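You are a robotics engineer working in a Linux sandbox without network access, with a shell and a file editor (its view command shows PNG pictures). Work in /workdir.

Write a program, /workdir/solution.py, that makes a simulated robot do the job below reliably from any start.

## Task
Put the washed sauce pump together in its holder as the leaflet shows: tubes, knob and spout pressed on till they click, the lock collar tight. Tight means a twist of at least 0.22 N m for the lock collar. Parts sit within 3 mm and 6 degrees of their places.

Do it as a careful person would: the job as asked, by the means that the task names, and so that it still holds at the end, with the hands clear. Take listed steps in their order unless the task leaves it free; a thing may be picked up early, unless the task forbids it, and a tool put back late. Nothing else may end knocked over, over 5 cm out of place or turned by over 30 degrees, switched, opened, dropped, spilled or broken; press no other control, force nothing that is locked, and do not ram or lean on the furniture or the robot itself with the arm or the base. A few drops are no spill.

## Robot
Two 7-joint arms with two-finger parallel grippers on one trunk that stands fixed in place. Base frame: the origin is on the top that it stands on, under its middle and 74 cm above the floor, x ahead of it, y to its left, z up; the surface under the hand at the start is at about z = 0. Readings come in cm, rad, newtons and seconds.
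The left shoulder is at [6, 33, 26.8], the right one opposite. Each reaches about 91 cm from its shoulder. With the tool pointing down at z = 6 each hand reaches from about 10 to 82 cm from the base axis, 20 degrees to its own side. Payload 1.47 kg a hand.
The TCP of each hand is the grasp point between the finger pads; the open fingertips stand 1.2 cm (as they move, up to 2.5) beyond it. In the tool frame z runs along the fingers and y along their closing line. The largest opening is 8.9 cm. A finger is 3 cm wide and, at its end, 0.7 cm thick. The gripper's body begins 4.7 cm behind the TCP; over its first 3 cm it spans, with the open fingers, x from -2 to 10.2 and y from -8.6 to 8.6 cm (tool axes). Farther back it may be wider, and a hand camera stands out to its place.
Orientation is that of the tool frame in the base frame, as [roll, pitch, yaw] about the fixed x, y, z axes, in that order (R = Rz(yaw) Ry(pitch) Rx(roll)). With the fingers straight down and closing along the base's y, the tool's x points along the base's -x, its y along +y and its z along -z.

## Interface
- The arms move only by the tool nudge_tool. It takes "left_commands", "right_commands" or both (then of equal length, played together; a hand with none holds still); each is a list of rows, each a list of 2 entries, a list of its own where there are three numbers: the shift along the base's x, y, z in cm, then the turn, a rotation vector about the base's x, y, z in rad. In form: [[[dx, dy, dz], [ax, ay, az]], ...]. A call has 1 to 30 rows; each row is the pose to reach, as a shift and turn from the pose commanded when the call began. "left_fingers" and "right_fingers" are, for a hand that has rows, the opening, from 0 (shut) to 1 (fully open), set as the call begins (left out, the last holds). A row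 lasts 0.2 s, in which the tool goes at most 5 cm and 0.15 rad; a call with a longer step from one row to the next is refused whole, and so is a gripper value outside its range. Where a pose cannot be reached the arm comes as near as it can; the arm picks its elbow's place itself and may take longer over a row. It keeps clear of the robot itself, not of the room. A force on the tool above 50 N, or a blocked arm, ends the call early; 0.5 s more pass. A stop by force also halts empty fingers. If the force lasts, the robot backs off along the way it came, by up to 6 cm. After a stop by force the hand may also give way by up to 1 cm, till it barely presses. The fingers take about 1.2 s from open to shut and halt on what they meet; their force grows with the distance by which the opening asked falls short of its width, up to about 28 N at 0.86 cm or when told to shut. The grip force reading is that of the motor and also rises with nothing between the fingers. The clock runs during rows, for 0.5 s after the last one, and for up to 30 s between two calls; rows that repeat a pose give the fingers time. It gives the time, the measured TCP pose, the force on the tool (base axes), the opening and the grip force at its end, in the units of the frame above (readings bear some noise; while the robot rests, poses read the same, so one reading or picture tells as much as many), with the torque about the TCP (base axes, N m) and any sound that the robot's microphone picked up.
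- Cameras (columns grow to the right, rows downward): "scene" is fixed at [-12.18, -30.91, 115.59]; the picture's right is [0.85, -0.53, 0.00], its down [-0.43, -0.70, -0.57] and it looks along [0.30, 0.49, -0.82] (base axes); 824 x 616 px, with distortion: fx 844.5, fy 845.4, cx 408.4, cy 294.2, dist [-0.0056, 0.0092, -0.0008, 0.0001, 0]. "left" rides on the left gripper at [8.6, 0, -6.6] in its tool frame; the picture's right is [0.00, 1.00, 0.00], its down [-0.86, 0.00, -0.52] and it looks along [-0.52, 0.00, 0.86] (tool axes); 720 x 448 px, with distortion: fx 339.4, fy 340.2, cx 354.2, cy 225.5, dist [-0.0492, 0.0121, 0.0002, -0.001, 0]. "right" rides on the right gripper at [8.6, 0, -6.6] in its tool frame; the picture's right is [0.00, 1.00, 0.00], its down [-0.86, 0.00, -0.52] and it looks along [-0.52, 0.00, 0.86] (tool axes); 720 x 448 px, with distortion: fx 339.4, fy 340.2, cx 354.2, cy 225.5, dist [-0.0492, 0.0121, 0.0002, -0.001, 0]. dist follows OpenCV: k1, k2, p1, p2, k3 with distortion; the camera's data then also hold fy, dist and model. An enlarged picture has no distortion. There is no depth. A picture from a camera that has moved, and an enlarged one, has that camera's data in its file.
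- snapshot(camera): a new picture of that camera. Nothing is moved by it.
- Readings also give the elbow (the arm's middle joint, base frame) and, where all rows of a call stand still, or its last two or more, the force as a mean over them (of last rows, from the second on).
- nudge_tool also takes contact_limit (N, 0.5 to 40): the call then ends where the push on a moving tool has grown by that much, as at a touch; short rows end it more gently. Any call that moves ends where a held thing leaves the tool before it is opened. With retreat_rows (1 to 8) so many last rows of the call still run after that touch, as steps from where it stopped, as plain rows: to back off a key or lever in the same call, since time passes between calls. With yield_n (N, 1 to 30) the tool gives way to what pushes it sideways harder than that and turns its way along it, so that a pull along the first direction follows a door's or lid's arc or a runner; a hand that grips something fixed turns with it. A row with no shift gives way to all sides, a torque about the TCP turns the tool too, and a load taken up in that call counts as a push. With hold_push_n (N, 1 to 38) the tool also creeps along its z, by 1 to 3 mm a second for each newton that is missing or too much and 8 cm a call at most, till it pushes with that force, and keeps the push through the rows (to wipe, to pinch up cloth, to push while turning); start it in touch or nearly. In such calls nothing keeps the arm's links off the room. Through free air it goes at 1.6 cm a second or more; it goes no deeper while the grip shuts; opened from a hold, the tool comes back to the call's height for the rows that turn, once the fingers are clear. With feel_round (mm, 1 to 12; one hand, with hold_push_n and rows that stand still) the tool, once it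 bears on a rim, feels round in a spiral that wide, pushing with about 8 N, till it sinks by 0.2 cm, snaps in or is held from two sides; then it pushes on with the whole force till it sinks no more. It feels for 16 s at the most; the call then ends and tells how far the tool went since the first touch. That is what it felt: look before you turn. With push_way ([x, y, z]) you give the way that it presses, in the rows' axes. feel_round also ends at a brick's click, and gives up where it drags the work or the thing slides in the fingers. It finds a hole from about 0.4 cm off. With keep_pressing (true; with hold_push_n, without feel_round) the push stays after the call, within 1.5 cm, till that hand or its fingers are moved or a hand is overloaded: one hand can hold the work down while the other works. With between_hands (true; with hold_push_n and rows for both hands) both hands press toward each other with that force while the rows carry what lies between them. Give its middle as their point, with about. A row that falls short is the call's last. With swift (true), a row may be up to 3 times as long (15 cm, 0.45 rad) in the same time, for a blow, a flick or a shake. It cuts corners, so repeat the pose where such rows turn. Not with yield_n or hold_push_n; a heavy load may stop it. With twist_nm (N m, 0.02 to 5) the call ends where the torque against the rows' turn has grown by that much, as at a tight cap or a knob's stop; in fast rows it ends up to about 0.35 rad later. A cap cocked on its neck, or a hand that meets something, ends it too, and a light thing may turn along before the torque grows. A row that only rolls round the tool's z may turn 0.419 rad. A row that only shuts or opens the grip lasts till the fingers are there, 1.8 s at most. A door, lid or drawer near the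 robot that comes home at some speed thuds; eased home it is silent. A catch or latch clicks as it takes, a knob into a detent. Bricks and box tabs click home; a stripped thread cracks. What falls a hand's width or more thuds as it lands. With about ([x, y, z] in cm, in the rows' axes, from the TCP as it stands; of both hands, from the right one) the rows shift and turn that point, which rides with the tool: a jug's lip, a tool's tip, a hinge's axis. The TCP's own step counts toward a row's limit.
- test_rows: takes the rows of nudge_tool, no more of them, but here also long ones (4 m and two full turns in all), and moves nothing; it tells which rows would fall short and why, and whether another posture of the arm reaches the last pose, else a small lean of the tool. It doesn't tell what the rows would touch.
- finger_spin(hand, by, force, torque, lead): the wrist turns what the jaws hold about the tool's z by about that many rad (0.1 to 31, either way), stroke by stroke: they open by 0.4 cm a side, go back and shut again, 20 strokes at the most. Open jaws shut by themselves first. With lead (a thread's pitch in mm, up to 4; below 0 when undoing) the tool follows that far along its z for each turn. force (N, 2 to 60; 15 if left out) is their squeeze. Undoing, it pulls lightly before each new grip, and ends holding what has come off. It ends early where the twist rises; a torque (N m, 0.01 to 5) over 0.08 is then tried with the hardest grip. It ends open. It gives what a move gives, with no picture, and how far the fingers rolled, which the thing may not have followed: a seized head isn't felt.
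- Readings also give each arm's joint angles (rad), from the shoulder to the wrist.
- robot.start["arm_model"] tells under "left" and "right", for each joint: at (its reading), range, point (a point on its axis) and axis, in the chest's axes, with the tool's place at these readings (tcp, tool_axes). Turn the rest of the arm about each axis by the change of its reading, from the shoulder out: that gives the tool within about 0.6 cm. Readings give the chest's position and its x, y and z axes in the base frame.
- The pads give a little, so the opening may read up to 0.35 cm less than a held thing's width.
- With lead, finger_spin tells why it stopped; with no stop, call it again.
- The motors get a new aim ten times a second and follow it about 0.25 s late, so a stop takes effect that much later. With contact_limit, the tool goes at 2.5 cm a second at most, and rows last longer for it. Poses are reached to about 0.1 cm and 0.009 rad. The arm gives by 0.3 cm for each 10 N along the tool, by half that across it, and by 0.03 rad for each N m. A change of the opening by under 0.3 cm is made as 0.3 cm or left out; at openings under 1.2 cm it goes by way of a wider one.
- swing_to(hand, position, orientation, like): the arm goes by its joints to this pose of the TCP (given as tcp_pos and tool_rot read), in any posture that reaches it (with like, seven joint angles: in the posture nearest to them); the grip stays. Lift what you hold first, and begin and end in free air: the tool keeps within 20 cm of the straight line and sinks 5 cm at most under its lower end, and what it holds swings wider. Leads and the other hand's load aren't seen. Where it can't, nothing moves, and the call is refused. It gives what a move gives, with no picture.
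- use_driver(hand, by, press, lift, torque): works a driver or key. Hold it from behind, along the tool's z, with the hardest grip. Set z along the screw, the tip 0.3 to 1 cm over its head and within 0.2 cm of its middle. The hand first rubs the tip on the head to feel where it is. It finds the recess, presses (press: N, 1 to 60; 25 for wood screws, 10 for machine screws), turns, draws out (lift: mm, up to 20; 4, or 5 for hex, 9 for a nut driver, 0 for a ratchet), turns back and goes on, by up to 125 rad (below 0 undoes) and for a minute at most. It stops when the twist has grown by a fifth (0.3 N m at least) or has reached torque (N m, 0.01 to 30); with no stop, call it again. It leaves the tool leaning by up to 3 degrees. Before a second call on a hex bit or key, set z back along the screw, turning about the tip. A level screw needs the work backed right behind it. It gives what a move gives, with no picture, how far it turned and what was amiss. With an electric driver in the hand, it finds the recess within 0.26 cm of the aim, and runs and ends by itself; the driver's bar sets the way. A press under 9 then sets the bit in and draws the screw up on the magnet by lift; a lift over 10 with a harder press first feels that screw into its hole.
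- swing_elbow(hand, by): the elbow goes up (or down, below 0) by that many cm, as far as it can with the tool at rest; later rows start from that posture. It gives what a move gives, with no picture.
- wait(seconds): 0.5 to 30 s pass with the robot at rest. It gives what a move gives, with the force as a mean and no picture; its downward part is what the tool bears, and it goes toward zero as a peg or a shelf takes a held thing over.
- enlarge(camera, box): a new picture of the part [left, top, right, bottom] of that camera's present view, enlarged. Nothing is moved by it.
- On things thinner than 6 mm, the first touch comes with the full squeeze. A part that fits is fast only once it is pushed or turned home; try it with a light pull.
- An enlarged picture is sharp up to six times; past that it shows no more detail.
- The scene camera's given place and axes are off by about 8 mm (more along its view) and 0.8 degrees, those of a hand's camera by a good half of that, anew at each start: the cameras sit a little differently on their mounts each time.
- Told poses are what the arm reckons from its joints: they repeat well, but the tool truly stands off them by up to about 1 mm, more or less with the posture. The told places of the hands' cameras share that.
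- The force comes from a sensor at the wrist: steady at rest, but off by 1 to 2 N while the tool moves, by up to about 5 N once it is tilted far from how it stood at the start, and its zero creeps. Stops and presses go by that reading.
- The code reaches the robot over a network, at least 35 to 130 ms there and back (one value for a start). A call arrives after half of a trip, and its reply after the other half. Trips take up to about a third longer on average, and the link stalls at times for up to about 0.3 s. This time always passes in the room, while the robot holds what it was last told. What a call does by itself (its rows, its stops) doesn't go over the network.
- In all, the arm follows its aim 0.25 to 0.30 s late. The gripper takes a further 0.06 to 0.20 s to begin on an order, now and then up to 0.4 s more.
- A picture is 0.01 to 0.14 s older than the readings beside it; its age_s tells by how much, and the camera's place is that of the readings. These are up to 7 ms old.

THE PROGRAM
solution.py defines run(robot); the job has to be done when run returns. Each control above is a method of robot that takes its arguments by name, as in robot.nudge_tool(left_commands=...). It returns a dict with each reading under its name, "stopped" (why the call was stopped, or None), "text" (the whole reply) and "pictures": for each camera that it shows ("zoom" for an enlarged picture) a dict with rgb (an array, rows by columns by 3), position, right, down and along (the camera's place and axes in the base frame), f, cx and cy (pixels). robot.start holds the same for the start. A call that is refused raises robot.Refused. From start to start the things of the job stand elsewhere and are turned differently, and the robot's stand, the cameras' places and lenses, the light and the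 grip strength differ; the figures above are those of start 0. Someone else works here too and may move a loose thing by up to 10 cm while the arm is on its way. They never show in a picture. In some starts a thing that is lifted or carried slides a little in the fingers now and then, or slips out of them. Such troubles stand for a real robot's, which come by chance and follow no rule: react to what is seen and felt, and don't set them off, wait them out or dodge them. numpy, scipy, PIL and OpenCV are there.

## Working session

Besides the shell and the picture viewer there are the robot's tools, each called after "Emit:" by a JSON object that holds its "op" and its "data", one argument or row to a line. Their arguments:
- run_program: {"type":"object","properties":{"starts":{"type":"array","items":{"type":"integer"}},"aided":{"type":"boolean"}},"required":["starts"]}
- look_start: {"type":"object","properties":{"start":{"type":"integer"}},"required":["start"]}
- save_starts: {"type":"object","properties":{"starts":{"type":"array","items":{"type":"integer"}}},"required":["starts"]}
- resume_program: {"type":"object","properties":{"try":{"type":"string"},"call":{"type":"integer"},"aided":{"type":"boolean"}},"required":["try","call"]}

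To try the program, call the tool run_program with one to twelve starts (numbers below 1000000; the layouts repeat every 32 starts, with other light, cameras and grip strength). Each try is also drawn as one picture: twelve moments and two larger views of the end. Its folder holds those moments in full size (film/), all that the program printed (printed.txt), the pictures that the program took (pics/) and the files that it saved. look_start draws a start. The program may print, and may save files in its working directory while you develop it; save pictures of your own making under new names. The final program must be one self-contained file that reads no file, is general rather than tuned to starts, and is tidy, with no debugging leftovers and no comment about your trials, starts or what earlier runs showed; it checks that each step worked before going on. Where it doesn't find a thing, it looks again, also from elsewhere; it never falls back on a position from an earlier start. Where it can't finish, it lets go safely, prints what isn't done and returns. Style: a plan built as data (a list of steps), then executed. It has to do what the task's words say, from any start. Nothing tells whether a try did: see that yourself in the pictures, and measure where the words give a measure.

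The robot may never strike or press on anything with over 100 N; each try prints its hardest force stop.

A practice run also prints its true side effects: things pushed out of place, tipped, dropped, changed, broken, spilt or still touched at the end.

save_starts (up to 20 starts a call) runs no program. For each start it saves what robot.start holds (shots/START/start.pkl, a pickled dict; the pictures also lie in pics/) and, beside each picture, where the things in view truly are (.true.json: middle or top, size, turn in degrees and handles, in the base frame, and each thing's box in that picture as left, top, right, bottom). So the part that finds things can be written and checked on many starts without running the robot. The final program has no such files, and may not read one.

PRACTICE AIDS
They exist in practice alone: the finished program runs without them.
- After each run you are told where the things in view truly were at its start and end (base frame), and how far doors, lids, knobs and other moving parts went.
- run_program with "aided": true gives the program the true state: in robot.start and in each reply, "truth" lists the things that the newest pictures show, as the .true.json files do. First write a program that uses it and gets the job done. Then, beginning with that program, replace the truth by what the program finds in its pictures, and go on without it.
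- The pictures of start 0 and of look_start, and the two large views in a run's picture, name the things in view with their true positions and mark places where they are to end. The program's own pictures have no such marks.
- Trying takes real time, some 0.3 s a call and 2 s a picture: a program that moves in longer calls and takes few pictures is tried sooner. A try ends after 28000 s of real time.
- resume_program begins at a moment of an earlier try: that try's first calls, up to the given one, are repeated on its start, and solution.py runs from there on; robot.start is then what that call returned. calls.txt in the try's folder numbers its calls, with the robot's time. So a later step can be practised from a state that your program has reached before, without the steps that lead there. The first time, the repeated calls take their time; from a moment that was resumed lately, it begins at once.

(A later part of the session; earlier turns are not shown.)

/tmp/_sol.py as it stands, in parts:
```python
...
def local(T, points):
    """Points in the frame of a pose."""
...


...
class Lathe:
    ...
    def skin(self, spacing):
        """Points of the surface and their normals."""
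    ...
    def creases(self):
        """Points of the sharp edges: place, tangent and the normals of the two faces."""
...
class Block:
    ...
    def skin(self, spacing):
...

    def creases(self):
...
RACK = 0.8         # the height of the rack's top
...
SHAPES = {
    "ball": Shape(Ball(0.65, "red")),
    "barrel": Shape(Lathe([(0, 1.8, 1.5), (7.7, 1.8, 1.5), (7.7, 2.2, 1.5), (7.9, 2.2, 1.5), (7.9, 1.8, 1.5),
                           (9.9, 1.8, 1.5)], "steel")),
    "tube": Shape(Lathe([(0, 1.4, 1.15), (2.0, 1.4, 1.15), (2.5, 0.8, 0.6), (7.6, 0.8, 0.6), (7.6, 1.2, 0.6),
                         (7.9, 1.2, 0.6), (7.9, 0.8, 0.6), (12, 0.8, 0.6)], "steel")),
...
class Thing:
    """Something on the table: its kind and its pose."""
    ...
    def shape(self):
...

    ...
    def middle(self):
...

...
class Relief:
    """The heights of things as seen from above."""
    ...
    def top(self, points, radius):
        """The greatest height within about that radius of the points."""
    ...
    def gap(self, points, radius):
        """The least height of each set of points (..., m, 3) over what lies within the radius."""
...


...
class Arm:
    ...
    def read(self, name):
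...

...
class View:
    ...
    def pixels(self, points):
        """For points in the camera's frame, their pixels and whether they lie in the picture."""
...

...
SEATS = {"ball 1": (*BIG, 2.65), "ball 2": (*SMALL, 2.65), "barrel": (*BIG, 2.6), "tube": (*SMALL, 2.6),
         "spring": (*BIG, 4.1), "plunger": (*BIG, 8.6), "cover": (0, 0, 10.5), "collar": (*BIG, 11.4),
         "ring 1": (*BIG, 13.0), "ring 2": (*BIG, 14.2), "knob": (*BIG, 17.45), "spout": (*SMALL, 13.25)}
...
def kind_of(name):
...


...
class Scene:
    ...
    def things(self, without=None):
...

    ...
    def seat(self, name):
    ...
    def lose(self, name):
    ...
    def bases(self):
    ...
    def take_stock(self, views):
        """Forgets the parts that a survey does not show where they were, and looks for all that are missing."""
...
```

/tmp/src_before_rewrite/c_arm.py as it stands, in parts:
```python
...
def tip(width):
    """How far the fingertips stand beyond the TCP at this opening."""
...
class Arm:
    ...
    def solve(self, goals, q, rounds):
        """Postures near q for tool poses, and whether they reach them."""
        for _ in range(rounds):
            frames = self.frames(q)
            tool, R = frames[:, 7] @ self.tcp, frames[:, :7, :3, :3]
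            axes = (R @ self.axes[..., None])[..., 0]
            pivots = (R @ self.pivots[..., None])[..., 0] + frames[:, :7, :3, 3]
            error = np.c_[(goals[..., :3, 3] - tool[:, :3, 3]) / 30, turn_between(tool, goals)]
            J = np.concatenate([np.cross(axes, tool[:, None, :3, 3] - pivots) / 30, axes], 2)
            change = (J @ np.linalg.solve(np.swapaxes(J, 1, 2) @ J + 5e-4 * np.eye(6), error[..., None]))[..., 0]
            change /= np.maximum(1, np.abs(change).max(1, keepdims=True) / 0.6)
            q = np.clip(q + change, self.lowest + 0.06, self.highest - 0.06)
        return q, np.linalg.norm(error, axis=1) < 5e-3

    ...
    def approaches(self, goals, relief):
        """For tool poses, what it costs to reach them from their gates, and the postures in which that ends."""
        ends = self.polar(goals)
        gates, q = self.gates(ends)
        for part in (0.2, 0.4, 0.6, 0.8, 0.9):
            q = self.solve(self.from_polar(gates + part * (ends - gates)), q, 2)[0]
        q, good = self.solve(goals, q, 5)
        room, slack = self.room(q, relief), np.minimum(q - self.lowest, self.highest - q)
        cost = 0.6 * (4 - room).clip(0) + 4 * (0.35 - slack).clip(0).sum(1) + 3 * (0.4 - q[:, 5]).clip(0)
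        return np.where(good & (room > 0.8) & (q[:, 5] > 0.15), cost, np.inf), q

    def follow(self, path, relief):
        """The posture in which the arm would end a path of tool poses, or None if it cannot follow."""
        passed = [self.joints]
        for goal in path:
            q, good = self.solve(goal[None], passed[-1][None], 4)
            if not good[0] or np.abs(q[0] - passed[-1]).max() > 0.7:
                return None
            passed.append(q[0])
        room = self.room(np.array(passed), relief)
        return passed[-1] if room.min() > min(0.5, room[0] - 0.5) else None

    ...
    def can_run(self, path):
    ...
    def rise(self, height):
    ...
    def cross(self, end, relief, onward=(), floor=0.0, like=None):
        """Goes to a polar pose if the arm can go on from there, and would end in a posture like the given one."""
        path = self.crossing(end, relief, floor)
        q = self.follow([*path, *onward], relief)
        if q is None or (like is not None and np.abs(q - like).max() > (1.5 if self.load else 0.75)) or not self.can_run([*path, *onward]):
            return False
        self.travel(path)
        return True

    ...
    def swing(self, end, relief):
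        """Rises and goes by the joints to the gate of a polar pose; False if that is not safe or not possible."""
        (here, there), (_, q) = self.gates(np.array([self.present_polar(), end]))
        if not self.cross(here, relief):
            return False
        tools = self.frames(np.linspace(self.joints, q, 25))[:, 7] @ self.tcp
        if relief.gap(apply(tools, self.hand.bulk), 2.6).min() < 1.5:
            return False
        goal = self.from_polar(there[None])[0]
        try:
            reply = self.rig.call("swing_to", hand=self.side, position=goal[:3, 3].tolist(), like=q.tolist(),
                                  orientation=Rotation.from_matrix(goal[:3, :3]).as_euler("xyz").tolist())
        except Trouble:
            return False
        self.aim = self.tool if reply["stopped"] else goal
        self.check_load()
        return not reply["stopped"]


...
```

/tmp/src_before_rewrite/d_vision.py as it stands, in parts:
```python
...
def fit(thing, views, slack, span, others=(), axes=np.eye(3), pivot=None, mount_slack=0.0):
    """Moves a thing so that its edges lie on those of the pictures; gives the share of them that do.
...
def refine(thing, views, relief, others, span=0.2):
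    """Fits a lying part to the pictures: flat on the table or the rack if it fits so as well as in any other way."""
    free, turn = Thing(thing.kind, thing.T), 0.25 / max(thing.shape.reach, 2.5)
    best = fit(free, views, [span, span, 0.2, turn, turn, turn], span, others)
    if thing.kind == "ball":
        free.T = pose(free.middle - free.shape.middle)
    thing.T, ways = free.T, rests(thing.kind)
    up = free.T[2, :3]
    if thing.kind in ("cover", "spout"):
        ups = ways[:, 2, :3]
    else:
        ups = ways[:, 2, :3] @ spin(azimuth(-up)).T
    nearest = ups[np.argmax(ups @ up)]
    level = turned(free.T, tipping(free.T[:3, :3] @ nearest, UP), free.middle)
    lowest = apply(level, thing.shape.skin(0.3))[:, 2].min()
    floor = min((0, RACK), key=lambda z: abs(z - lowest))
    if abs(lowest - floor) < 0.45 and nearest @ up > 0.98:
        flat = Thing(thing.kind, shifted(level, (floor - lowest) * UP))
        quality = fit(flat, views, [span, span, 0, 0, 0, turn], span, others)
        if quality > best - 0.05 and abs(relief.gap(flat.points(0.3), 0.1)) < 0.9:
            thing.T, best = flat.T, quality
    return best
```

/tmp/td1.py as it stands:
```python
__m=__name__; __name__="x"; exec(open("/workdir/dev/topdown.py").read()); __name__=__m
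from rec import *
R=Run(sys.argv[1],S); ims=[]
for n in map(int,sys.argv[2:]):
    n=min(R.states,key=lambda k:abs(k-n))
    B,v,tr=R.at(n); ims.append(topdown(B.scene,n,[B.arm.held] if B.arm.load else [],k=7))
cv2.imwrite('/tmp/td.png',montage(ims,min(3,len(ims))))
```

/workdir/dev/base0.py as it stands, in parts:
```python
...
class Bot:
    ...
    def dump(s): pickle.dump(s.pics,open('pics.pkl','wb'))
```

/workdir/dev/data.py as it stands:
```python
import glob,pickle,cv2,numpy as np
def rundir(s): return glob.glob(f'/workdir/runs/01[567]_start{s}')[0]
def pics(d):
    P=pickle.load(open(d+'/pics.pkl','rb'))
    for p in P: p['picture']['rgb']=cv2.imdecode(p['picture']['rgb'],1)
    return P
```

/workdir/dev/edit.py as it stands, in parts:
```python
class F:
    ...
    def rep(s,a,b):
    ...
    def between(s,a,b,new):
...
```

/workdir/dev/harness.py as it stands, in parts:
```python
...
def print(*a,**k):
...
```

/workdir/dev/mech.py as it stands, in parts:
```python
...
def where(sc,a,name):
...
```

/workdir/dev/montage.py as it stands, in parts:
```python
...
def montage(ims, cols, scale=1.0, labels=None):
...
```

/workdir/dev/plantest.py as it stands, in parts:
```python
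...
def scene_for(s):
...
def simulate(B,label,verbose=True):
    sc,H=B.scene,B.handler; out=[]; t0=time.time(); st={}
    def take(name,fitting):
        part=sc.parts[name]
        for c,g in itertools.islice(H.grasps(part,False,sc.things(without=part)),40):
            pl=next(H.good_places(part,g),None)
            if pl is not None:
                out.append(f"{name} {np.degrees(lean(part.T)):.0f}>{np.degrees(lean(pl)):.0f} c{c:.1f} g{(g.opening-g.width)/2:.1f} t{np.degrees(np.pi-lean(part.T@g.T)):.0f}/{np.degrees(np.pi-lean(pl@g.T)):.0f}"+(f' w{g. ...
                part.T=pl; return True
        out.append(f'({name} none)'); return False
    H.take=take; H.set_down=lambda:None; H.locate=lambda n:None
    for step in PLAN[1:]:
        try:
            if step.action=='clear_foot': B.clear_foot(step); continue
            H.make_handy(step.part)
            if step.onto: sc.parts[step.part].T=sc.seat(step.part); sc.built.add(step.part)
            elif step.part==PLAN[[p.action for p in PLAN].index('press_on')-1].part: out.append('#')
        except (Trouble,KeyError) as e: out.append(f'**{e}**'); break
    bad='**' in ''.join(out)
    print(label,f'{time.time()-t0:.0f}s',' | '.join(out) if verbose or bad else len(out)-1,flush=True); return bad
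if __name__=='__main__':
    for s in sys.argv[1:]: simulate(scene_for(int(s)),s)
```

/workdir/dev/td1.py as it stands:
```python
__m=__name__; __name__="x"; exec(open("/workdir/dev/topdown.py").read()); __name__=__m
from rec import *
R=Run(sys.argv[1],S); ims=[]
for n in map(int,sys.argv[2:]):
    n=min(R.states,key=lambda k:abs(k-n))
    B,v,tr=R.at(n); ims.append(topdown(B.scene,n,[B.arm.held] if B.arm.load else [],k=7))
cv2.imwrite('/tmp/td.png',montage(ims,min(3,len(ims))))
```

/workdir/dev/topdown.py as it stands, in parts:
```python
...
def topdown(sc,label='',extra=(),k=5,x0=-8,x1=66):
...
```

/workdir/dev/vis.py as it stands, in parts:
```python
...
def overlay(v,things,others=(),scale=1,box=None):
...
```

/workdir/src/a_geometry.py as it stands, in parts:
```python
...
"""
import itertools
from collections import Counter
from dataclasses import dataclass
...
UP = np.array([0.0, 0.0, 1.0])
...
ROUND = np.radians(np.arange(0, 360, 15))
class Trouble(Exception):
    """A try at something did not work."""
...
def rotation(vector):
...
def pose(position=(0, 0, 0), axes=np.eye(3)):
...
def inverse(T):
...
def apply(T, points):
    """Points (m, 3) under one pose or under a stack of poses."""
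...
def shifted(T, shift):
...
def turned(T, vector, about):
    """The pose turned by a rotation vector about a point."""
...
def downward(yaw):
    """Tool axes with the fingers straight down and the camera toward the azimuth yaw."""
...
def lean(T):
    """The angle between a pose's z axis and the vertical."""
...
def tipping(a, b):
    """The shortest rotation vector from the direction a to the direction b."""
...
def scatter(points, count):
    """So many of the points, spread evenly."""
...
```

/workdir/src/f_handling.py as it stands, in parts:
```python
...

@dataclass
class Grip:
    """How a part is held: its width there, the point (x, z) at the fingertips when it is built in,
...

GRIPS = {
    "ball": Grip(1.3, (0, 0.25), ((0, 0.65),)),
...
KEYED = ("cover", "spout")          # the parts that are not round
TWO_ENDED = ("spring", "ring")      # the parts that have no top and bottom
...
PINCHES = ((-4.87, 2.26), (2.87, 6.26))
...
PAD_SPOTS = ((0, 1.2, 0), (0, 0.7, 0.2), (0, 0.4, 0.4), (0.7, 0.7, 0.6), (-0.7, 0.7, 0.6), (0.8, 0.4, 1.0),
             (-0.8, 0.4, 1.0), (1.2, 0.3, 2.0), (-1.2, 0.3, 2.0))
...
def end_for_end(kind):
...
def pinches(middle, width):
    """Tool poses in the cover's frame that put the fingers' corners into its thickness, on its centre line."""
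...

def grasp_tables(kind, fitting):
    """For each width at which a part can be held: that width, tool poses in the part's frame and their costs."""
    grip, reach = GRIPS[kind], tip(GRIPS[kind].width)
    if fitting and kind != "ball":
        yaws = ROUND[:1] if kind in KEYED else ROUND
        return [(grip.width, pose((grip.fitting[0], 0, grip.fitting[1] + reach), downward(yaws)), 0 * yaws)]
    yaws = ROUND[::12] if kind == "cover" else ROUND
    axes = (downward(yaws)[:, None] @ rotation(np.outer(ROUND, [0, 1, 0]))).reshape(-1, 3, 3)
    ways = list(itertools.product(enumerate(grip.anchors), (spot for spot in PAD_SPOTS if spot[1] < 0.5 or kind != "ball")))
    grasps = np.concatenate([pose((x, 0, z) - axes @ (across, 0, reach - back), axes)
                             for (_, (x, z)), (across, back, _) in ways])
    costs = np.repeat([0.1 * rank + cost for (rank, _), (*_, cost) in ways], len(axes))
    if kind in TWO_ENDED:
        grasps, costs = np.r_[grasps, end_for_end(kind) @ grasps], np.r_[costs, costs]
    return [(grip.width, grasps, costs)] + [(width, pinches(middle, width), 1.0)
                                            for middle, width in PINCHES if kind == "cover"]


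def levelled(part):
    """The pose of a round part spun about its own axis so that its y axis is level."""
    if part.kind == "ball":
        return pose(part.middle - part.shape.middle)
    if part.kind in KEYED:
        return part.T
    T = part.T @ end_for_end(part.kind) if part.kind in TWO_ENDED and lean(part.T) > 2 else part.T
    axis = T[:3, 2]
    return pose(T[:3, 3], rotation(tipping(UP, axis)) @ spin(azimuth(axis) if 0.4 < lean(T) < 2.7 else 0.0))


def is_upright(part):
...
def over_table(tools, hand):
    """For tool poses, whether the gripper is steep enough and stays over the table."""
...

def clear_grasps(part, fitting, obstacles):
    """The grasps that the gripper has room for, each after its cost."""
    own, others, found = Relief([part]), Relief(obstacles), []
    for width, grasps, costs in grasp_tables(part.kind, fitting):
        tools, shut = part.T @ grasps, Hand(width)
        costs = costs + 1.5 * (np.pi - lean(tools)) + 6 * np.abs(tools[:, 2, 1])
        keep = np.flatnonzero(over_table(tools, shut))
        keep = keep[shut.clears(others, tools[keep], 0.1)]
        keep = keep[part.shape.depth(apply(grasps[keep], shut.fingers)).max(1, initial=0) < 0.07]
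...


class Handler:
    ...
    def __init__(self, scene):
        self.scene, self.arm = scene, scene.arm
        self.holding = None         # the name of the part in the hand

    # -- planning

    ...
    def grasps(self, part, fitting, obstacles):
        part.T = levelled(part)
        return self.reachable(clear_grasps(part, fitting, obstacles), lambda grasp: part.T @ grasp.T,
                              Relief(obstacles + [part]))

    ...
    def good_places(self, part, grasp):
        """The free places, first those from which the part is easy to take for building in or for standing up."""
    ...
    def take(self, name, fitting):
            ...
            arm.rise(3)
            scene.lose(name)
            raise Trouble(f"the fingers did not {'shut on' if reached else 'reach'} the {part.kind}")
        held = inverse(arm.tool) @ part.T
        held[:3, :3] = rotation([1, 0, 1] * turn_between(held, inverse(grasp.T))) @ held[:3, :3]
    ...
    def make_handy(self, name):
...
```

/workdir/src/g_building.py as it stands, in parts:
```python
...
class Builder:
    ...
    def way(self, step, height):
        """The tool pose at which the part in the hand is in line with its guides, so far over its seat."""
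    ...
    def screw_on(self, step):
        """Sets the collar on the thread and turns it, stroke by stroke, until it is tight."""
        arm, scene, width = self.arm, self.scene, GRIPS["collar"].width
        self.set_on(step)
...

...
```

```bash
cd /workdir && grep -n "^==" runs/019_start166/log.txt | head -16; awk 'NR>=135 && NR<=165' runs/019_start166/log.txt | cut -c1-200; python /tmp/td1.py 166 110 146 440 512
```

```text
1:== survey the table call 0 cpu 1
51:== clear_foot the foot call 66 cpu 42
52:== drop_in ball 1 call 66 cpu 42
82:== drop_in ball 2 call 90 cpu 44
113:== lay_ready cover call 115 cpu 45
137:== lay_ready barrel call 135 cpu 47
155:== lay_ready barrel call 150 cpu 48
211:== lay_ready barrel call 219 cpu 56
267:== lay_ready barrel call 288 cpu 64
324:== lay_ready barrel call 358 cpu 71
390:== lay_ready plunger call 437 cpu 79
406:== lay_ready plunger call 451 cpu 85
453:== lay_ready plunger call 512 cpu 90
456:== lay_ready plunger call 512 cpu 90
459:== lay_ready plunger call 512 cpu 90
462:== lay_ready plunger call 512 cpu 91
  fit cover q 0.93 moved [-0.02 -0.    0.  ] [ 0. -0. -0.] at [25.66  0.3   0.4 ] lean 0.0 err [0.26 0.   0.  ] tilt 0
  shown cover 0.84 sight 0.64 views 1
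== lay_ready barrel call 135 cpu 47
136 t187 nul 2  p 25.62 0.35 14.53 r 3.138 -0.014 -3.101 F 0.1 0.0 0.0 M -0.02 0.01 0.0 w 7.25  
137 t188 nul 1 fingers=0.63 p 25.62 0.35 14.51 r 3.137 -0.016 -3.101 F 0.1 0.1 -0.2 M -0.02 0.03 0.01 w 5.66  
138 test left left hand would fall short: row 17, 18, 19, 20, 21, 22, 23, 24, 25, 26, 27 (row 17: joint 2, 7 at its end (1 is at the shoulder); short by 1.3 cm and 2.304 rad; another posture of the ar
140 t190 nul 7  p 25.68 0.35 29.98 r 3.138 -0.001 -3.094 F 0.1 0.2 -0.3 M -0.02 0.04 0.01 w 5.66  
141 t194 swl 0  p 33.09 61.37 30.01 r 3.141 0.004 1.593 F 0.2 0.2 0.1 M -0.03 0.04 0.0 w 5.66  
143 t197 nul 9  p 33.12 61.36 10.28 r -3.14 0.735 1.592 F -0.2 0.2 -0.3 M -0.04 0.02 0.05 w 5.66  
  APPROACH barrel False w 3.6 open 5.6 tilt 42
145 enlarge camera=left box=[229, 106, 493, 270]
  fit barrel q 0.85 moved [ 0.02 -0.26  0.01] [0.3 0.  0.1] at [33.3  53.5   2.86] lean 86.7 err [ 0.1  -0.2  -0.04] tilt 87
  fit barrel q 0.82 moved [ 0.01 -0.07  0.  ] [-0.  0.  0.] at [33.31 53.43  2.85] lean 87.0 err [ 0.11 -0.27 -0.05] tilt 87
  shown barrel 0.67 sight 0.48 views 1
146 t200 nul 2 limit=4 p 33.19 58.36 7.32 r -3.14 0.733 1.592 F -0.2 0.4 -0.1 M -0.03 0.01 0.05 w 5.66  
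147 t202 nul 7 limit=4 p 33.19 58.32 4.83 r -3.14 0.733 1.592 F 0.2 0.4 -0.2 M -0.05 0.06 -0.01 w 5.66  
148 t204 nul 1 fingers=0.29 p 33.18 58.37 4.9 r -3.138 0.733 1.595 F -0.7 1.0 2.1 M -0.08 0.06 0.0 w 4.13  
149 t205 nul 1 fingers=0.63 p 33.17 58.35 4.78 r -3.138 0.733 1.595 F -0.1 0.3 -0.3 M -0.05 0.03 0.03 w 5.58  
150 t206 nul 1  p 33.16 58.28 7.8 r -3.138 0.733 1.595 F -0.2 0.6 -0.5 M -0.11 0.01 0.04 w 5.58  
!! lay_ready barrel: the fingers did not shut on the barrel
== lay_ready barrel call 150 cpu 48
151 t208 nul 7  p 33.17 58.29 29.58 r -3.14 0.729 1.595 F 0.0 0.2 -0.3 M -0.06 0.04 0.02 w 5.58  
152 t209 nul 1 fingers=1.0 p 33.16 58.25 29.47 r -3.14 0.731 1.595 F 0.1 0.4 -0.4 M -0.08 0.06 0.0 w 8.85  
154 t213 nul 17  p 46.06 59.59 30.99 r -3.14 0.002 -3.14 F 0.1 0.2 0.0 M -0.02 0.03 0.0 w 8.85  
156 snapshot camera=left
158 t217 nul 9  p 26.53 53.38 30.96 r -3.138 0.002 -3.14 F 0.1 0.2 0.0 M -0.03 0.03 0.01 w 8.85  
160 snapshot camera=left
162 t219 nul 3  p 26.57 53.38 29.94 r -3.138 0.002 3.142 F 0.0 0.4 -0.1 M -0.06 0.02 0.02 w 8.85  
163 t226 swl 0  p 34.87 30.72 29.96 r 3.14 0.0 -2.775 F 0.1 0.2 0.1 M -0.03 0.02 0.01 w 8.85  
165 t227 nul 3  p 34.93 30.68 30.96 r 3.14 0.0 -2.775 F 0.1 0.2 0.0 M -0.03 0.03 0.0 w 8.85  
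167 snapshot camera=left
```

View /tmp/td.png

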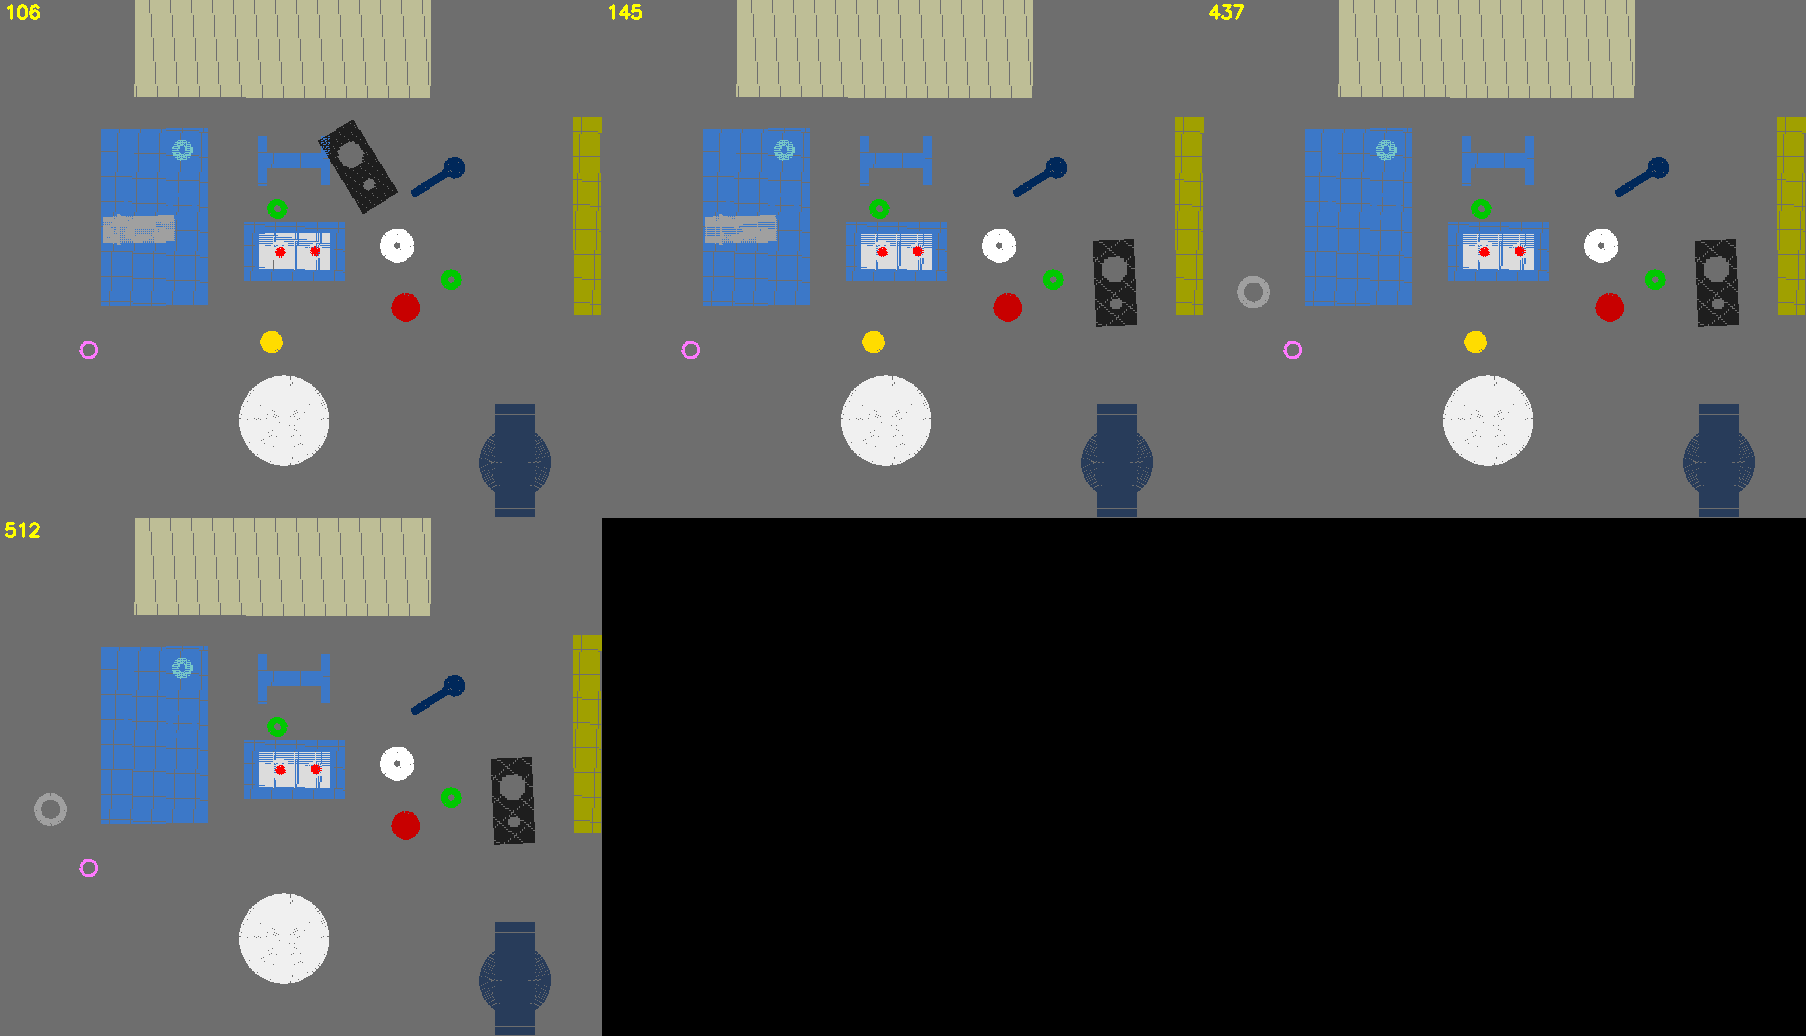

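```bash
cd /workdir && awk 'NR>=390 && NR<=456' runs/019_start166/log.txt | cut -c1-200 | grep -v snapshot | grep -v "w 8.8"; ls runs/019_start166 runs/019_start166/film
```

```text
== lay_ready plunger call 437 cpu 79
438 t552 nul 1 fingers=0.34 p 20.89 69.4 15.01 r 3.115 -1.04 -0.676 F -0.7 0.2 -0.4 M -0.01 -0.05 0.09 w 3.04  
440 t555 nul 11  p 20.88 69.41 29.99 r -3.137 0.004 -0.689 F 0.0 0.1 0.1 M -0.01 0.0 0.01 w 3.04  
441 t558 swl 0  p 34.55 38.13 30.0 r -3.14 0.0 0.262 F 0.1 -0.1 0.2 M 0.02 0.03 0.0 w 3.04  
443 t561 nul 9  p 19.72 35.47 14.54 r -3.142 0.524 0.262 F 0.2 -0.1 0.3 M 0.03 0.03 -0.01 w 3.04  
  APPROACH plunger False w 1.0 open 3.0 tilt 30
445 enlarge camera=left box=[169, 47, 551, 284]
  fit plunger q 0.86 moved [-0.15 -0.08 -0.06] [ 0.2 -0.7 -0. ] at [17.06 34.71  4.94] lean 0.7 err [-0.04 -0.09 -0.06] tilt 0
  fit plunger q 0.85 moved [0.08 0.02 0.  ] [-0. -0. -0.] at [17.14 34.74  5.  ] lean 0.0 err [ 0.04 -0.06  0.  ] tilt 0
  shown plunger 0.73 sight 0.81 views 1
446 t564 nul 2 limit=4 p 17.76 34.89 11.17 r -3.141 0.522 0.262 F 0.5 0.0 0.2 M 0.0 0.06 0.01 w 3.04  
447 t566 nul 7 limit=4 p 17.76 34.88 8.64 r -3.142 0.524 0.262 F 0.5 -0.1 0.5 M 0.02 0.05 -0.01 w 3.04  
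448 t568 nul 1 fingers=0.0 p 17.75 34.87 8.62 r -3.142 0.524 0.262 F 0.2 0.2 0.3 M -0.02 0.04 0.01 w 1.01  
449 t569 nul 1  p 17.7 34.92 11.15 r 3.141 0.522 0.262 F 0.1 0.1 -0.7 M -0.02 0.05 0.02 w 0.97  
451 t571 nul 25  p 26.45 32.38 14.83 r 3.121 0.438 -0.246 F 0.1 -0.2 0.1 M 0.02 0.01 -0.02 w 0.0 row 7: the held thing left the tool 
!! lay_ready plunger: the plunger left the fingers
== lay_ready plunger call 451 cpu 85
452 t572 nul 1  p 26.46 32.36 17.92 r 3.12 0.434 -0.246 F 0.5 0.0 0.2 M -0.01 0.08 0.0 w 0.0  
453 t573 nul 4  p 26.39 32.37 29.52 r 3.12 0.436 -0.246 F 0.1 0.0 0.1 M -0.01 0.01 0.01 w 0.0  
  shown tube 0.62 sight 5.30 views 12
  shown knob 0.75 sight 4.09 views 12
  shown spout 0.60 sight 4.96 views 12
  shown ring 0.74 sight 4.37 views 12
  shown ring 0.73 sight 7.03 views 12
  shown collar 0.71 sight 5.18 views 12
  shown spring 0.69 sight 3.61 views 12
  shown cover 0.74 sight 3.84 views 12
  shown barrel 0.65 sight 3.30 views 12
  SEARCH plunger 0.59 [27.78 31.07  3.17] lean 65.9 err [ 0.08 -0.03 -0.03] tilt 66
  APPROACH plunger False None
!! lay_ready plunger: no grasp was found for the plunger
== lay_ready plunger call 512 cpu 90
  APPROACH plunger False None
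!! lay_ready plunger: no grasp was found for the plunger
== lay_ready plunger call 512 cpu 90
runs/019_start166:
calls.txt
film
film.png
log.txt
pics
printed.txt
replies.pkl
solution.py
states.pkl

runs/019_start166/film:
00_0s.png
01_18s.png
02_44s.png
03_68s.png
04_124s.png
05_160s.png
06_213s.png
07_268s.png
08_337s.png
09_421s.png
10_524s.png
11_644s.png
```

```bash
cd /workdir && cat > /tmp/p1.py <<'E'
exec(open('/workdir/dev/vis.py').read()); from rec import *
R=Run(166,S); ns=[n for n in R.states if n>453]; V=[]
for n in ns: B,v,tr=R.at(n); V.append(v)
sc=B.scene; sc.take_stock(V); p=sc.parts['plunger']; print(p.T)
pickle.dump(p.T,open('/tmp/pl166.pkl','wb'))
ims=[]
for v in V:
    c=local(v.camera,p.middle[None]); u,w,ok=v.pixels(c)
    if ok[0] and 60<u[0]<660 and 50<w[0]<400:
        u,w=int(u[0]),int(w[0]); ims.append(cv2.resize(overlay(v,[p],sc.things(without=p),4,(max(u-90,0),max(w-70,0),u+90,w+70)),(720,560)))
cv2.imwrite('/tmp/v.png',montage(ims[:4],2))
E
python /tmp/p1.py
```

```text
[[ 0.46  0.37  0.81 23.73]
 [ 0.02  0.91 -0.42 33.16]
 [-0.89  0.2   0.41  1.13]
 [ 0.    0.    0.    1.  ]]
```

View /tmp/v.png

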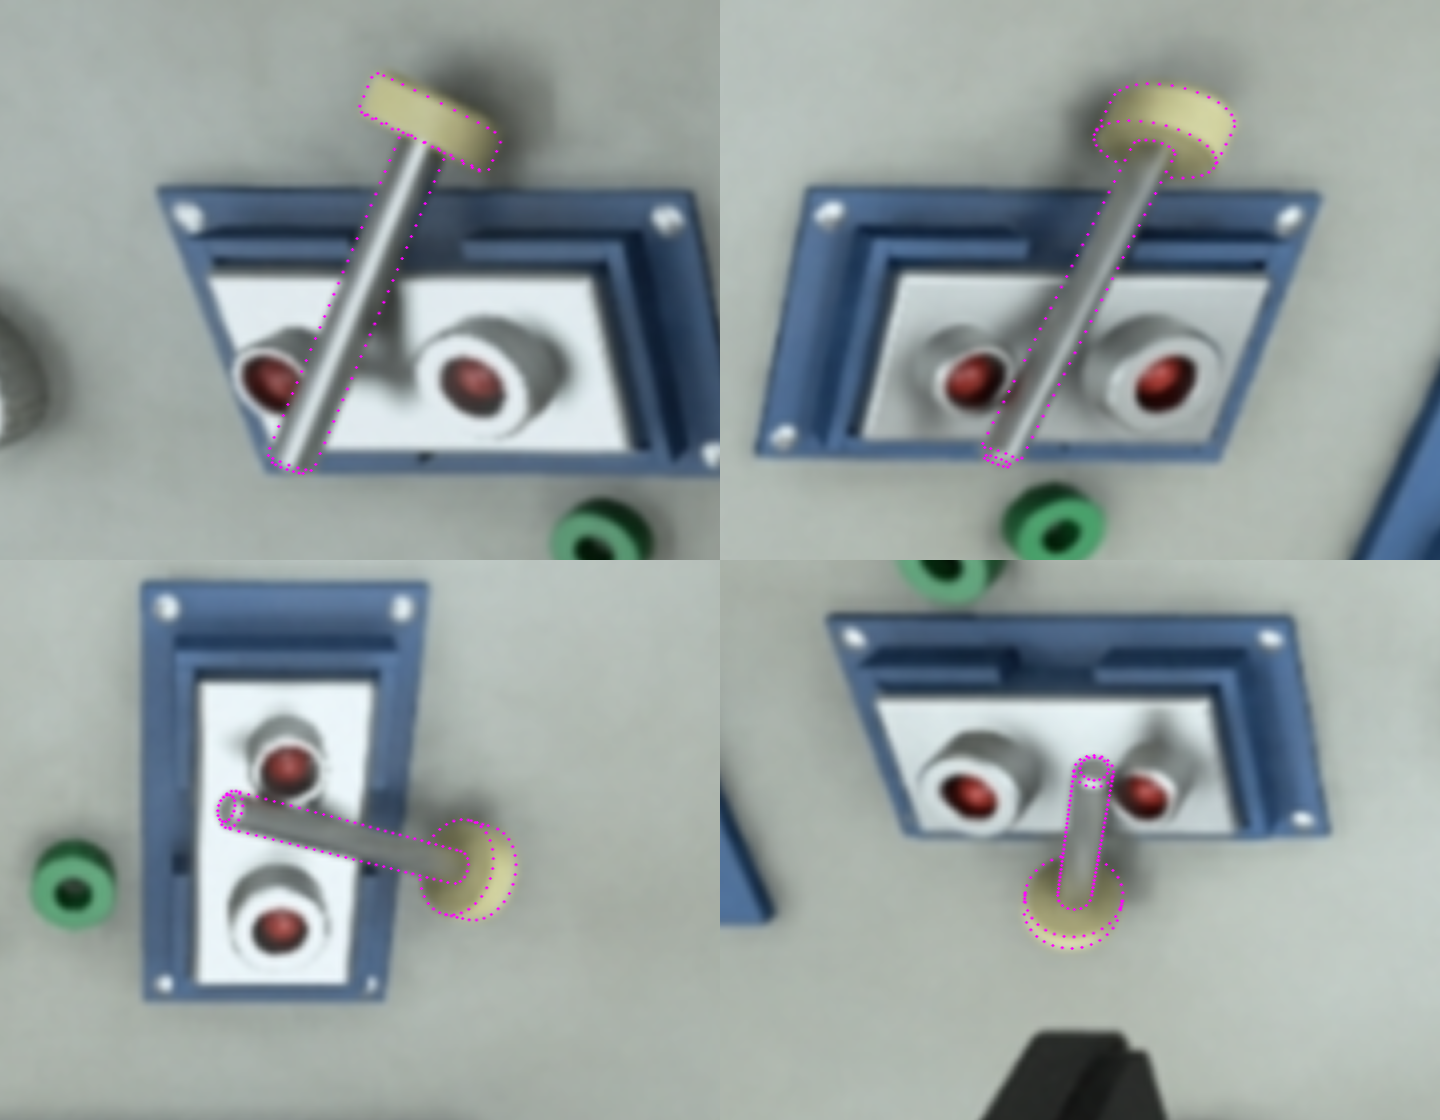

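```bash
cd /workdir && cp -r src /tmp/src019 && cat > /tmp/e.py <<'E'
import sys; sys.path.insert(0,'/workdir/dev')
from edit import F
v=F('d_vision.py')
v.between('''    level = turned(free.T, tipping(free.T''',None,'''    level = Thing(thing.kind, turned(free.T, tipping(free.T[:3, :3] @ nearest, UP), free.middle))
    lowest = level.points(0.3)[:, 2].min()
    floor = min((0, RACK), key=lambda z: abs(z - lowest))
    if abs(lowest - floor) < 0.45 and nearest @ up > 0.98:
        level.T = shifted(level.T, (floor - lowest) * UP)
        quality = fit(level, views, [span, span, 0, 0, 0, turn], span, others)
        points = level.points(0.3)
        likely = (np.abs(relief.top(points, 0.3) - floor).max() < 0.1
                  or np.abs(points - free.points(0.3))[:, 2].max() < 0.22)
        if quality > best - (0.2 if likely else 0.05) and abs(relief.gap(points, 0.1)) < 0.9:
            thing.T, best = level.T, quality
    thing.T = shifted(thing.T, max(0, -thing.points(0.3)[:, 2].min()) * UP)
    return best
''')
v.rep('''"""Fits a lying part to the pictures: flat on the table or the rack if it fits so as well as in any other way."""''',
 '''"""Fits a lying part to the pictures: flat on the table or the rack, unless they show it to be propped up."""''')
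a=F('c_arm.py')
a.rep('''"""Postures near q for tool poses, and whether they reach them."""''','''"""Postures near q for tool poses, and by how much they miss them."""''')
a.rep("return q, np.linalg.norm(error, axis=1) < 5e-3","return q, np.linalg.norm(error, axis=1)")
a.rep("q, good = self.solve(goals, q, 5)","q, miss = self.solve(goals, q, 5)")
a.rep("np.where(good & (room > 0.8) & (q[:, 5] > 0.15), cost, np.inf), q","np.where((miss < 5e-3) & (room > 0.8) & (q[:, 5] > 0.15) & (slack[:, 6] > 0.2), cost, np.inf), q")
a.rep('''            q, good = self.solve(goal[None], passed[-1][None], 4)
            if not good[0] or''','''            q, miss = self.solve(goal[None], passed[-1][None], 4)
            if miss[0] > 0.08 or''')
a.rep('''        if not self.cross(here, relief):
            return False
''','''        if not self.cross(here, relief):
            self.rise(here[2] - self.aim[2, 3])
''')
a.rep('''        if q is None or (like is not None and np.abs(q - like).max() > (1.5 if self.load else 0.75)) or not self.can_run([*path, *onward]):
            return False
''','''        if q is None or (like is not None and np.abs(q - like).max() > (1.5 if self.load else 0.75)):
            return False
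        if not self.can_run([*path, *onward]):
            return False
''')
h=F('f_handling.py')
h.between('''@dataclass
class Grip:''','''@dataclass
class Grasp:''','')
h.between('GRIPS = {','KEYED =','''# How each part is held when it is built in: its width there, and the point (x, z) between the fingertips.
FITTING = {"ball": (1.3, 0, 0.25), "barrel": (3.6, 0, 8.0), "tube": (1.6, 0, 8.0), "spring": (2.5, 0, 3.2),
           "plunger": (1.0, 0, 7.2), "cover": (5.6, 2, 0.2), "collar": (4.7, 0, 0.5), "ring": (2.6, 0, 0.25),
           "knob": (3.8, 0, 1.1), "spout": (2.8, 0, 0.9)}
# Where a part can be held to be moved, the best place first: its width, and a point (x, z) between the pads.
HOLDS = {
    "ball": ((1.3, 0, 0.65),),
    "barrel": tuple((3.6, 0, z) for z in (9.2, 5.0, 4.0, 2.4, 0.9)),
    "tube": (*((1.6, 0, z) for z in (9.8, 5.0, 11.3, 3.5)), (2.8, 0, 1.0)),
    "spring": ((2.5, 0, 3.3), (2.5, 0, 2.25)),
    "plunger": (*((1.0, 0, z) for z in (7.5, 5.5, 4.0, 9.2, 2.5)), (2.9, 0, 0.7)),
    "cover": tuple((5.6, x, 0.6) for x in (0, 2, -2, 4, -4)),
    "collar": ((4.7, 0, 1.1),),
    "ring": ((2.6, 0, 0.8),),
    "knob": ((3.8, 0, 2.0), (2.2, 0, 0.7)),
    "spout": ((2.8, 0, 2.0), (2.8, 0, 0.9)),
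}
''')
h.between('def grasp_tables(','def levelled(','''def fouls(shape, grasps, width):
    """For grasps, whether the fingers would shut on or beside an edge that stands out beyond the width."""
    x, y, z = np.abs(apply(inverse(grasps), shape.creases[:, 0]) - (tip(width) - 3) * UP).T
    return ((x < 1.75) & (y > width / 2 + 0.1) & (y < width / 2 + 1.7) & (z < 3.3)).any(0)


@functools.cache
def grasp_tables(kind, fitting):
    """The ways to hold a part: for each, the width held, tool poses in the part's frame and their costs."""
    if fitting and kind != "ball":
        (width, x, z), yaws = FITTING[kind], ROUND[:1] if kind in KEYED else ROUND
        return [(width, pose((x, 0, z + tip(width)), downward(yaws)), 0 * yaws)]
    yaws = ROUND[::12] if kind == "cover" else ROUND
    axes = (downward(yaws)[:, None] @ rotation(np.outer(ROUND, [0, 1, 0]))).reshape(-1, 3, 3)
    tables = {}
    for (rank, (width, x, z)), (across, back, cost) in itertools.product(enumerate(HOLDS[kind]), PAD_SPOTS):
        grasps = pose((x, 0, z) - axes @ (across, 0, tip(width) - back), axes)
        grasps = grasps[~fouls(SHAPES[kind], grasps, width) & (back < 0.5 or kind != "ball")]
        grasps = np.r_[grasps, end_for_end(kind) @ grasps] if kind in TWO_ENDED else grasps
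        tables.setdefault(width, []).append((grasps, np.full(len(grasps), 0.1 * rank + cost)))
    return ([(width, *map(np.concatenate, zip(*found))) for width, found in tables.items()]
            + [(width, pinches(middle, width), 1.0) for middle, width in PINCHES if kind == "cover"])


''')
h.rep('''def clear_grasps(part, fitting, obstacles):
    """The grasps that the gripper has room for, each after its cost."""''','''def clear_grasps(part, fitting, obstacles, failed):
    """The grasps that the gripper has room for, each after its cost; tool poses like the failed ones cost more."""''')
h.rep('''        keep = np.flatnonzero(over_table(tools, shut))
''','''        costs += sum(3 * (np.linalg.norm((tools - tool) * [2, 2, 2, 1], axis=(1, 2)) < 1.5) for tool in failed)
        keep = np.flatnonzero(over_table(tools, shut))
''')
h.rep('''        self.holding = None         # the name of the part in the hand
''','''        self.holding = None         # the name of the part in the hand
        self.failed = []            # the tool poses of grasps that have not worked
''')
h.rep("clear_grasps(part, fitting, obstacles), lambda","clear_grasps(part, fitting, obstacles, self.failed), lambda")
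h.rep('''            scene.lose(name)
            raise Trouble(f"the fingers did''','''            scene.lose(name)
            self.failed.append(tool)
            raise Trouble(f"the fingers did''')
g=F('a_geometry.py'); g.rep("import itertools\n","import functools\nimport itertools\n")
b=F('g_building.py'); b.rep('GRIPS["collar"].width','FITTING["collar"][0]')
E
python /tmp/e.py; sed -i "s/GRIPS\[part.kind\].width/FITTING[part.kind][0]/" dev/plantest.py; cat dev/lib.py; python --version
cat > dev/drops.py <<'E'
"""drops.py A B [kind]: a part falls somewhere near the holder; can the planner make it handy?"""
__m=__name__; __name__="x"; exec(open("/workdir/dev/topdown.py").read()); __name__=__m
COM={'spout':(1.0,0,1.8),'plunger':(0,0,3.8),'knob':(0,0,1.9),'tube':(0,0,5.4),'collar':(0,0,0.95)}
def settle(kind,xy,relief,rng):
    sh=SHAPES[kind]; com=np.array(COM.get(kind,sh.middle),float); pts=scatter(sh.skin(0.3),160)-com
    T=pose((*xy,0),Rotation.random(random_state=rng.integers(1<<30)).as_matrix()); h=-relief.gap(apply(T,pts),0.1); still=0
    for it in range(400):
        s=0.25 if still<3 else 0.08
        tw=rng.normal(size=(60,6))*s*np.r_[0.6,0.6,0,[1.5/sh.reach]*3]*rng.uniform(0.1,1,(60,1))
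        C=pose(T[:3,3]+tw[:,:3],rotation(tw[:,3:])@T[:3,:3]); H=-relief.gap(apply(C,pts),0.1)
        cost=H+0.05*np.linalg.norm(tw[:,:2],axis=1); k=cost.argmin()
        if cost[k]<h-1e-3: T,h,still=C[k],H[k],0
        else:
            still+=1
            if still>8: break
    return shifted(T,h*UP)@pose(-com)
def dropped(seed,only=None):
    rng=np.random.default_rng(seed); B=scene_for(128+seed%32); sc=B.scene; names=list(SEATS)
    name=only or names[rng.integers(12)]; k=names.index(name) if rng.random()<0.6 else min(2,names.index(name))
    for n in names[:k]: sc.parts[n]=Thing(kind_of(n),sc.seat(n)); sc.built.add(n)
    if k>2:
        for n in names[k:]:
            if not is_upright(sc.parts[n]): del sc.parts[n]
    sc.parts.pop(name,None)
    relief=Relief(sc.things()+sc.bases())
    while True:
        xy=sc.station.T[:2,3]+rng.normal((0,4),(7,11))
        T=settle(kind_of(name),xy,relief,rng); p=Thing(kind_of(name),T)
        if p.points(0.3)[:,2].min()<2.6 and p.middle[0]>3 and np.abs(local(sc.station.T,p.middle))[1]<35: break
    sc.parts[name]=p; return B,name
def recover(B,name):
    sc,H=B.scene,B.handler; out=[]
    def take(name,fitting):
        part=sc.parts[name]
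        for c,g in itertools.islice(H.grasps(part,False,sc.things(without=part)),40):
            pl=next(H.good_places(part,g),None)
            if pl is not None:
                out.append(f"{name} {np.degrees(lean(part.T)):.0f}>{np.degrees(lean(pl)):.0f} c{c:.1f} w{g.width}"); part.T=pl; return True
        out.append(f'({name} none)'); return False
    H.take=take; H.set_down=lambda:None; H.locate=lambda n:None
    if hasattr(H,'shove'):
        def shove(n):
            r=next(H.shoves(sc.parts[n]),None); out.append(f'SHOVE {n} '+(f'c{r[0]:.1f}' if r else 'none'))
            if r: raise StopIteration
            return False
        H.shove=shove
    try: H.make_handy(name)
    except Trouble as e: out.append(f'**{e}**')
    except StopIteration: pass
    return out
if __name__=='__main__':
    bad=[]; t0=time.time()
    for s in range(int(sys.argv[1]),int(sys.argv[2])):
        B,name=dropped(s,*sys.argv[3:]); p=B.scene.parts[name]; T=p.T; at=local(B.scene.station.T,p.middle); keep={n:q.T for n,q in B.scene.parts.items()}
        out=recover(B,name)
        if '**' in ''.join(out) or 'SHOVE' in ''.join(out):
            print(s,name,at,f'{np.degrees(lean(T)):.0f}','built',len(B.scene.built),' | '.join(out)[:200],flush=True); bad.append(s)
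    print(len(bad),'bad',bad,f'{time.time()-t0:.0f}s')
E
(timeout 560 python dev/drops.py 0 100 > /tmp/d0.txt 2>&1 & timeout 560 python dev/drops.py 100 200 > /tmp/d1.txt 2>&1; wait); cat /tmp/d0.txt /tmp/d1.txt
```

```text
import glob,sys,os,types,pickle,json
def load(files=None,extra=''):
    src=''.join(open(f).read() for f in (files or sorted(glob.glob('/workdir/src/[a-z]_*.py'))))+extra
    open('/tmp/_sol.py','w').write(src)
    m=types.ModuleType('sol'); sys.modules['sol']=m; exec(compile(src,'/tmp/_sol.py','exec'),m.__dict__); return m
Python 3.13.15
0 knob [5.52 5.07 1.44] 173 built 10 knob 173>180 c16.7 w2.2 | knob 178>180 c12.7 w3.8 | knob 178>180 c12.7 w3.8 | knob 178>180 c12.7 w3.8 | knob 178>180 c12.7 w3.8 | knob 178>180 c12.7 w3.8 | **the knob could not be laid ready**
4 ring 1 [11.66 11.24  1.29] 90 built 8 ring 1 90>90 c10.5 w2.6 | ring 1 90>90 c7.9 w2.6 | ring 1 90>90 c7.9 w2.6 | ring 1 90>90 c7.9 w2.6 | ring 1 90>90 c7.9 w2.6 | ring 1 90>90 c7.9 w2.6 | **the ring could not be laid ready**
5 ring 1 [-1.75  8.55  1.29] 90 built 2 ring 1 90>90 c7.9 w2.6 | ring 1 90>90 c7.9 w2.6 | ring 1 90>90 c7.9 w2.6 | ring 1 90>90 c7.9 w2.6 | ring 1 90>90 c7.9 w2.6 | ring 1 90>90 c7.9 w2.6 | **the ring could not be laid ready**
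7 spout [-3.74 -5.85  1.52] 170 built 2 spout 170>90 c13.3 w2.8 | spout 90>90 c9.7 w2.8 | spout 90>90 c9.7 w2.8 | spout 90>90 c9.7 w2.8 | spout 90>90 c9.7 w2.8 | spout 90>90 c9.7 w2.8 | **the spout could not be laid ready**
10 ring 2 [-5.48  6.85  1.29] 90 built 9 (ring 2 none) | **no grasp was found for the ring**
15 spout [-12.46  -6.44   0.97] 90 built 2 (spout none) | spring 0>0 c1.9 w2.5 | spout 90>90 c12.3 w2.8 | spout 90>90 c9.7 w2.8 | spout 90>90 c9.7 w2.8 | spout 90>90 c9.7 w2.8 | spout 90>90 c9.7 w2.8 | **the spout could not be laid ready**
16 cover [ 7.04 15.36  2.65] 166 built 6 (cover none) | **no grasp was found for the cover**
103 cover [ 4.88 -9.26  0.4 ] 180 built 6 (cover none) | **no grasp was found for the cover**
115 collar [-4.6  13.87  1.65] 180 built 2 collar 180>180 c13.2 w4.7 | collar 178>180 c12.9 w4.7 | collar 178>180 c12.9 w4.7 | collar 178>180 c12.9 w4.7 | collar 178>180 c12.9 w4.7 | collar 178>180 c12.9 w4.7 | **the collar could not be laid r
122 knob [ 0.64 15.16  2.2 ] 176 built 10 knob 176>180 c13.2 w2.2 | knob 178>180 c12.7 w3.8 | knob 178>180 c12.7 w3.8 | knob 178>180 c12.7 w3.8 | knob 178>180 c12.7 w3.8 | knob 178>180 c12.7 w3.8 | **the knob could not be laid ready**
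127 cover [ 5.74 -1.71  1.28] 19 built 6 (cover none) | **no grasp was found for the cover**
129 cover [-5.29  1.56  1.5 ] 24 built 6 (cover none) | **no grasp was found for the cover**
131 plunger [-4.93  0.6   1.01] 96 built 2 (plunger none) | **no grasp was found for the plunger**
132 knob [-12.48   2.53   1.41] 177 built 2 knob 177>180 c16.6 w2.2 | knob 178>180 c12.7 w3.8 | knob 178>180 c12.7 w3.8 | knob 178>180 c12.7 w3.8 | knob 178>180 c12.7 w3.8 | knob 178>180 c12.7 w3.8 | **the knob could not be laid ready**
133 cover [-7.55 -9.5   1.86] 166 built 6 (cover none) | **no grasp was found for the cover**
134 ring 2 [ 4.75 -0.55  0.86] 12 built 9 (ring 2 none) | **no grasp was found for the ring**
136 spout [10.36 23.46  2.13] 174 built 11 spout 174>90 c12.8 w2.8 | spout 90>90 c9.7 w2.8 | spout 90>90 c9.7 w2.8 | spout 90>90 c9.7 w2.8 | spout 90>90 c9.7 w2.8 | spout 90>90 c9.7 w2.8 | **the spout could not be laid ready**
```

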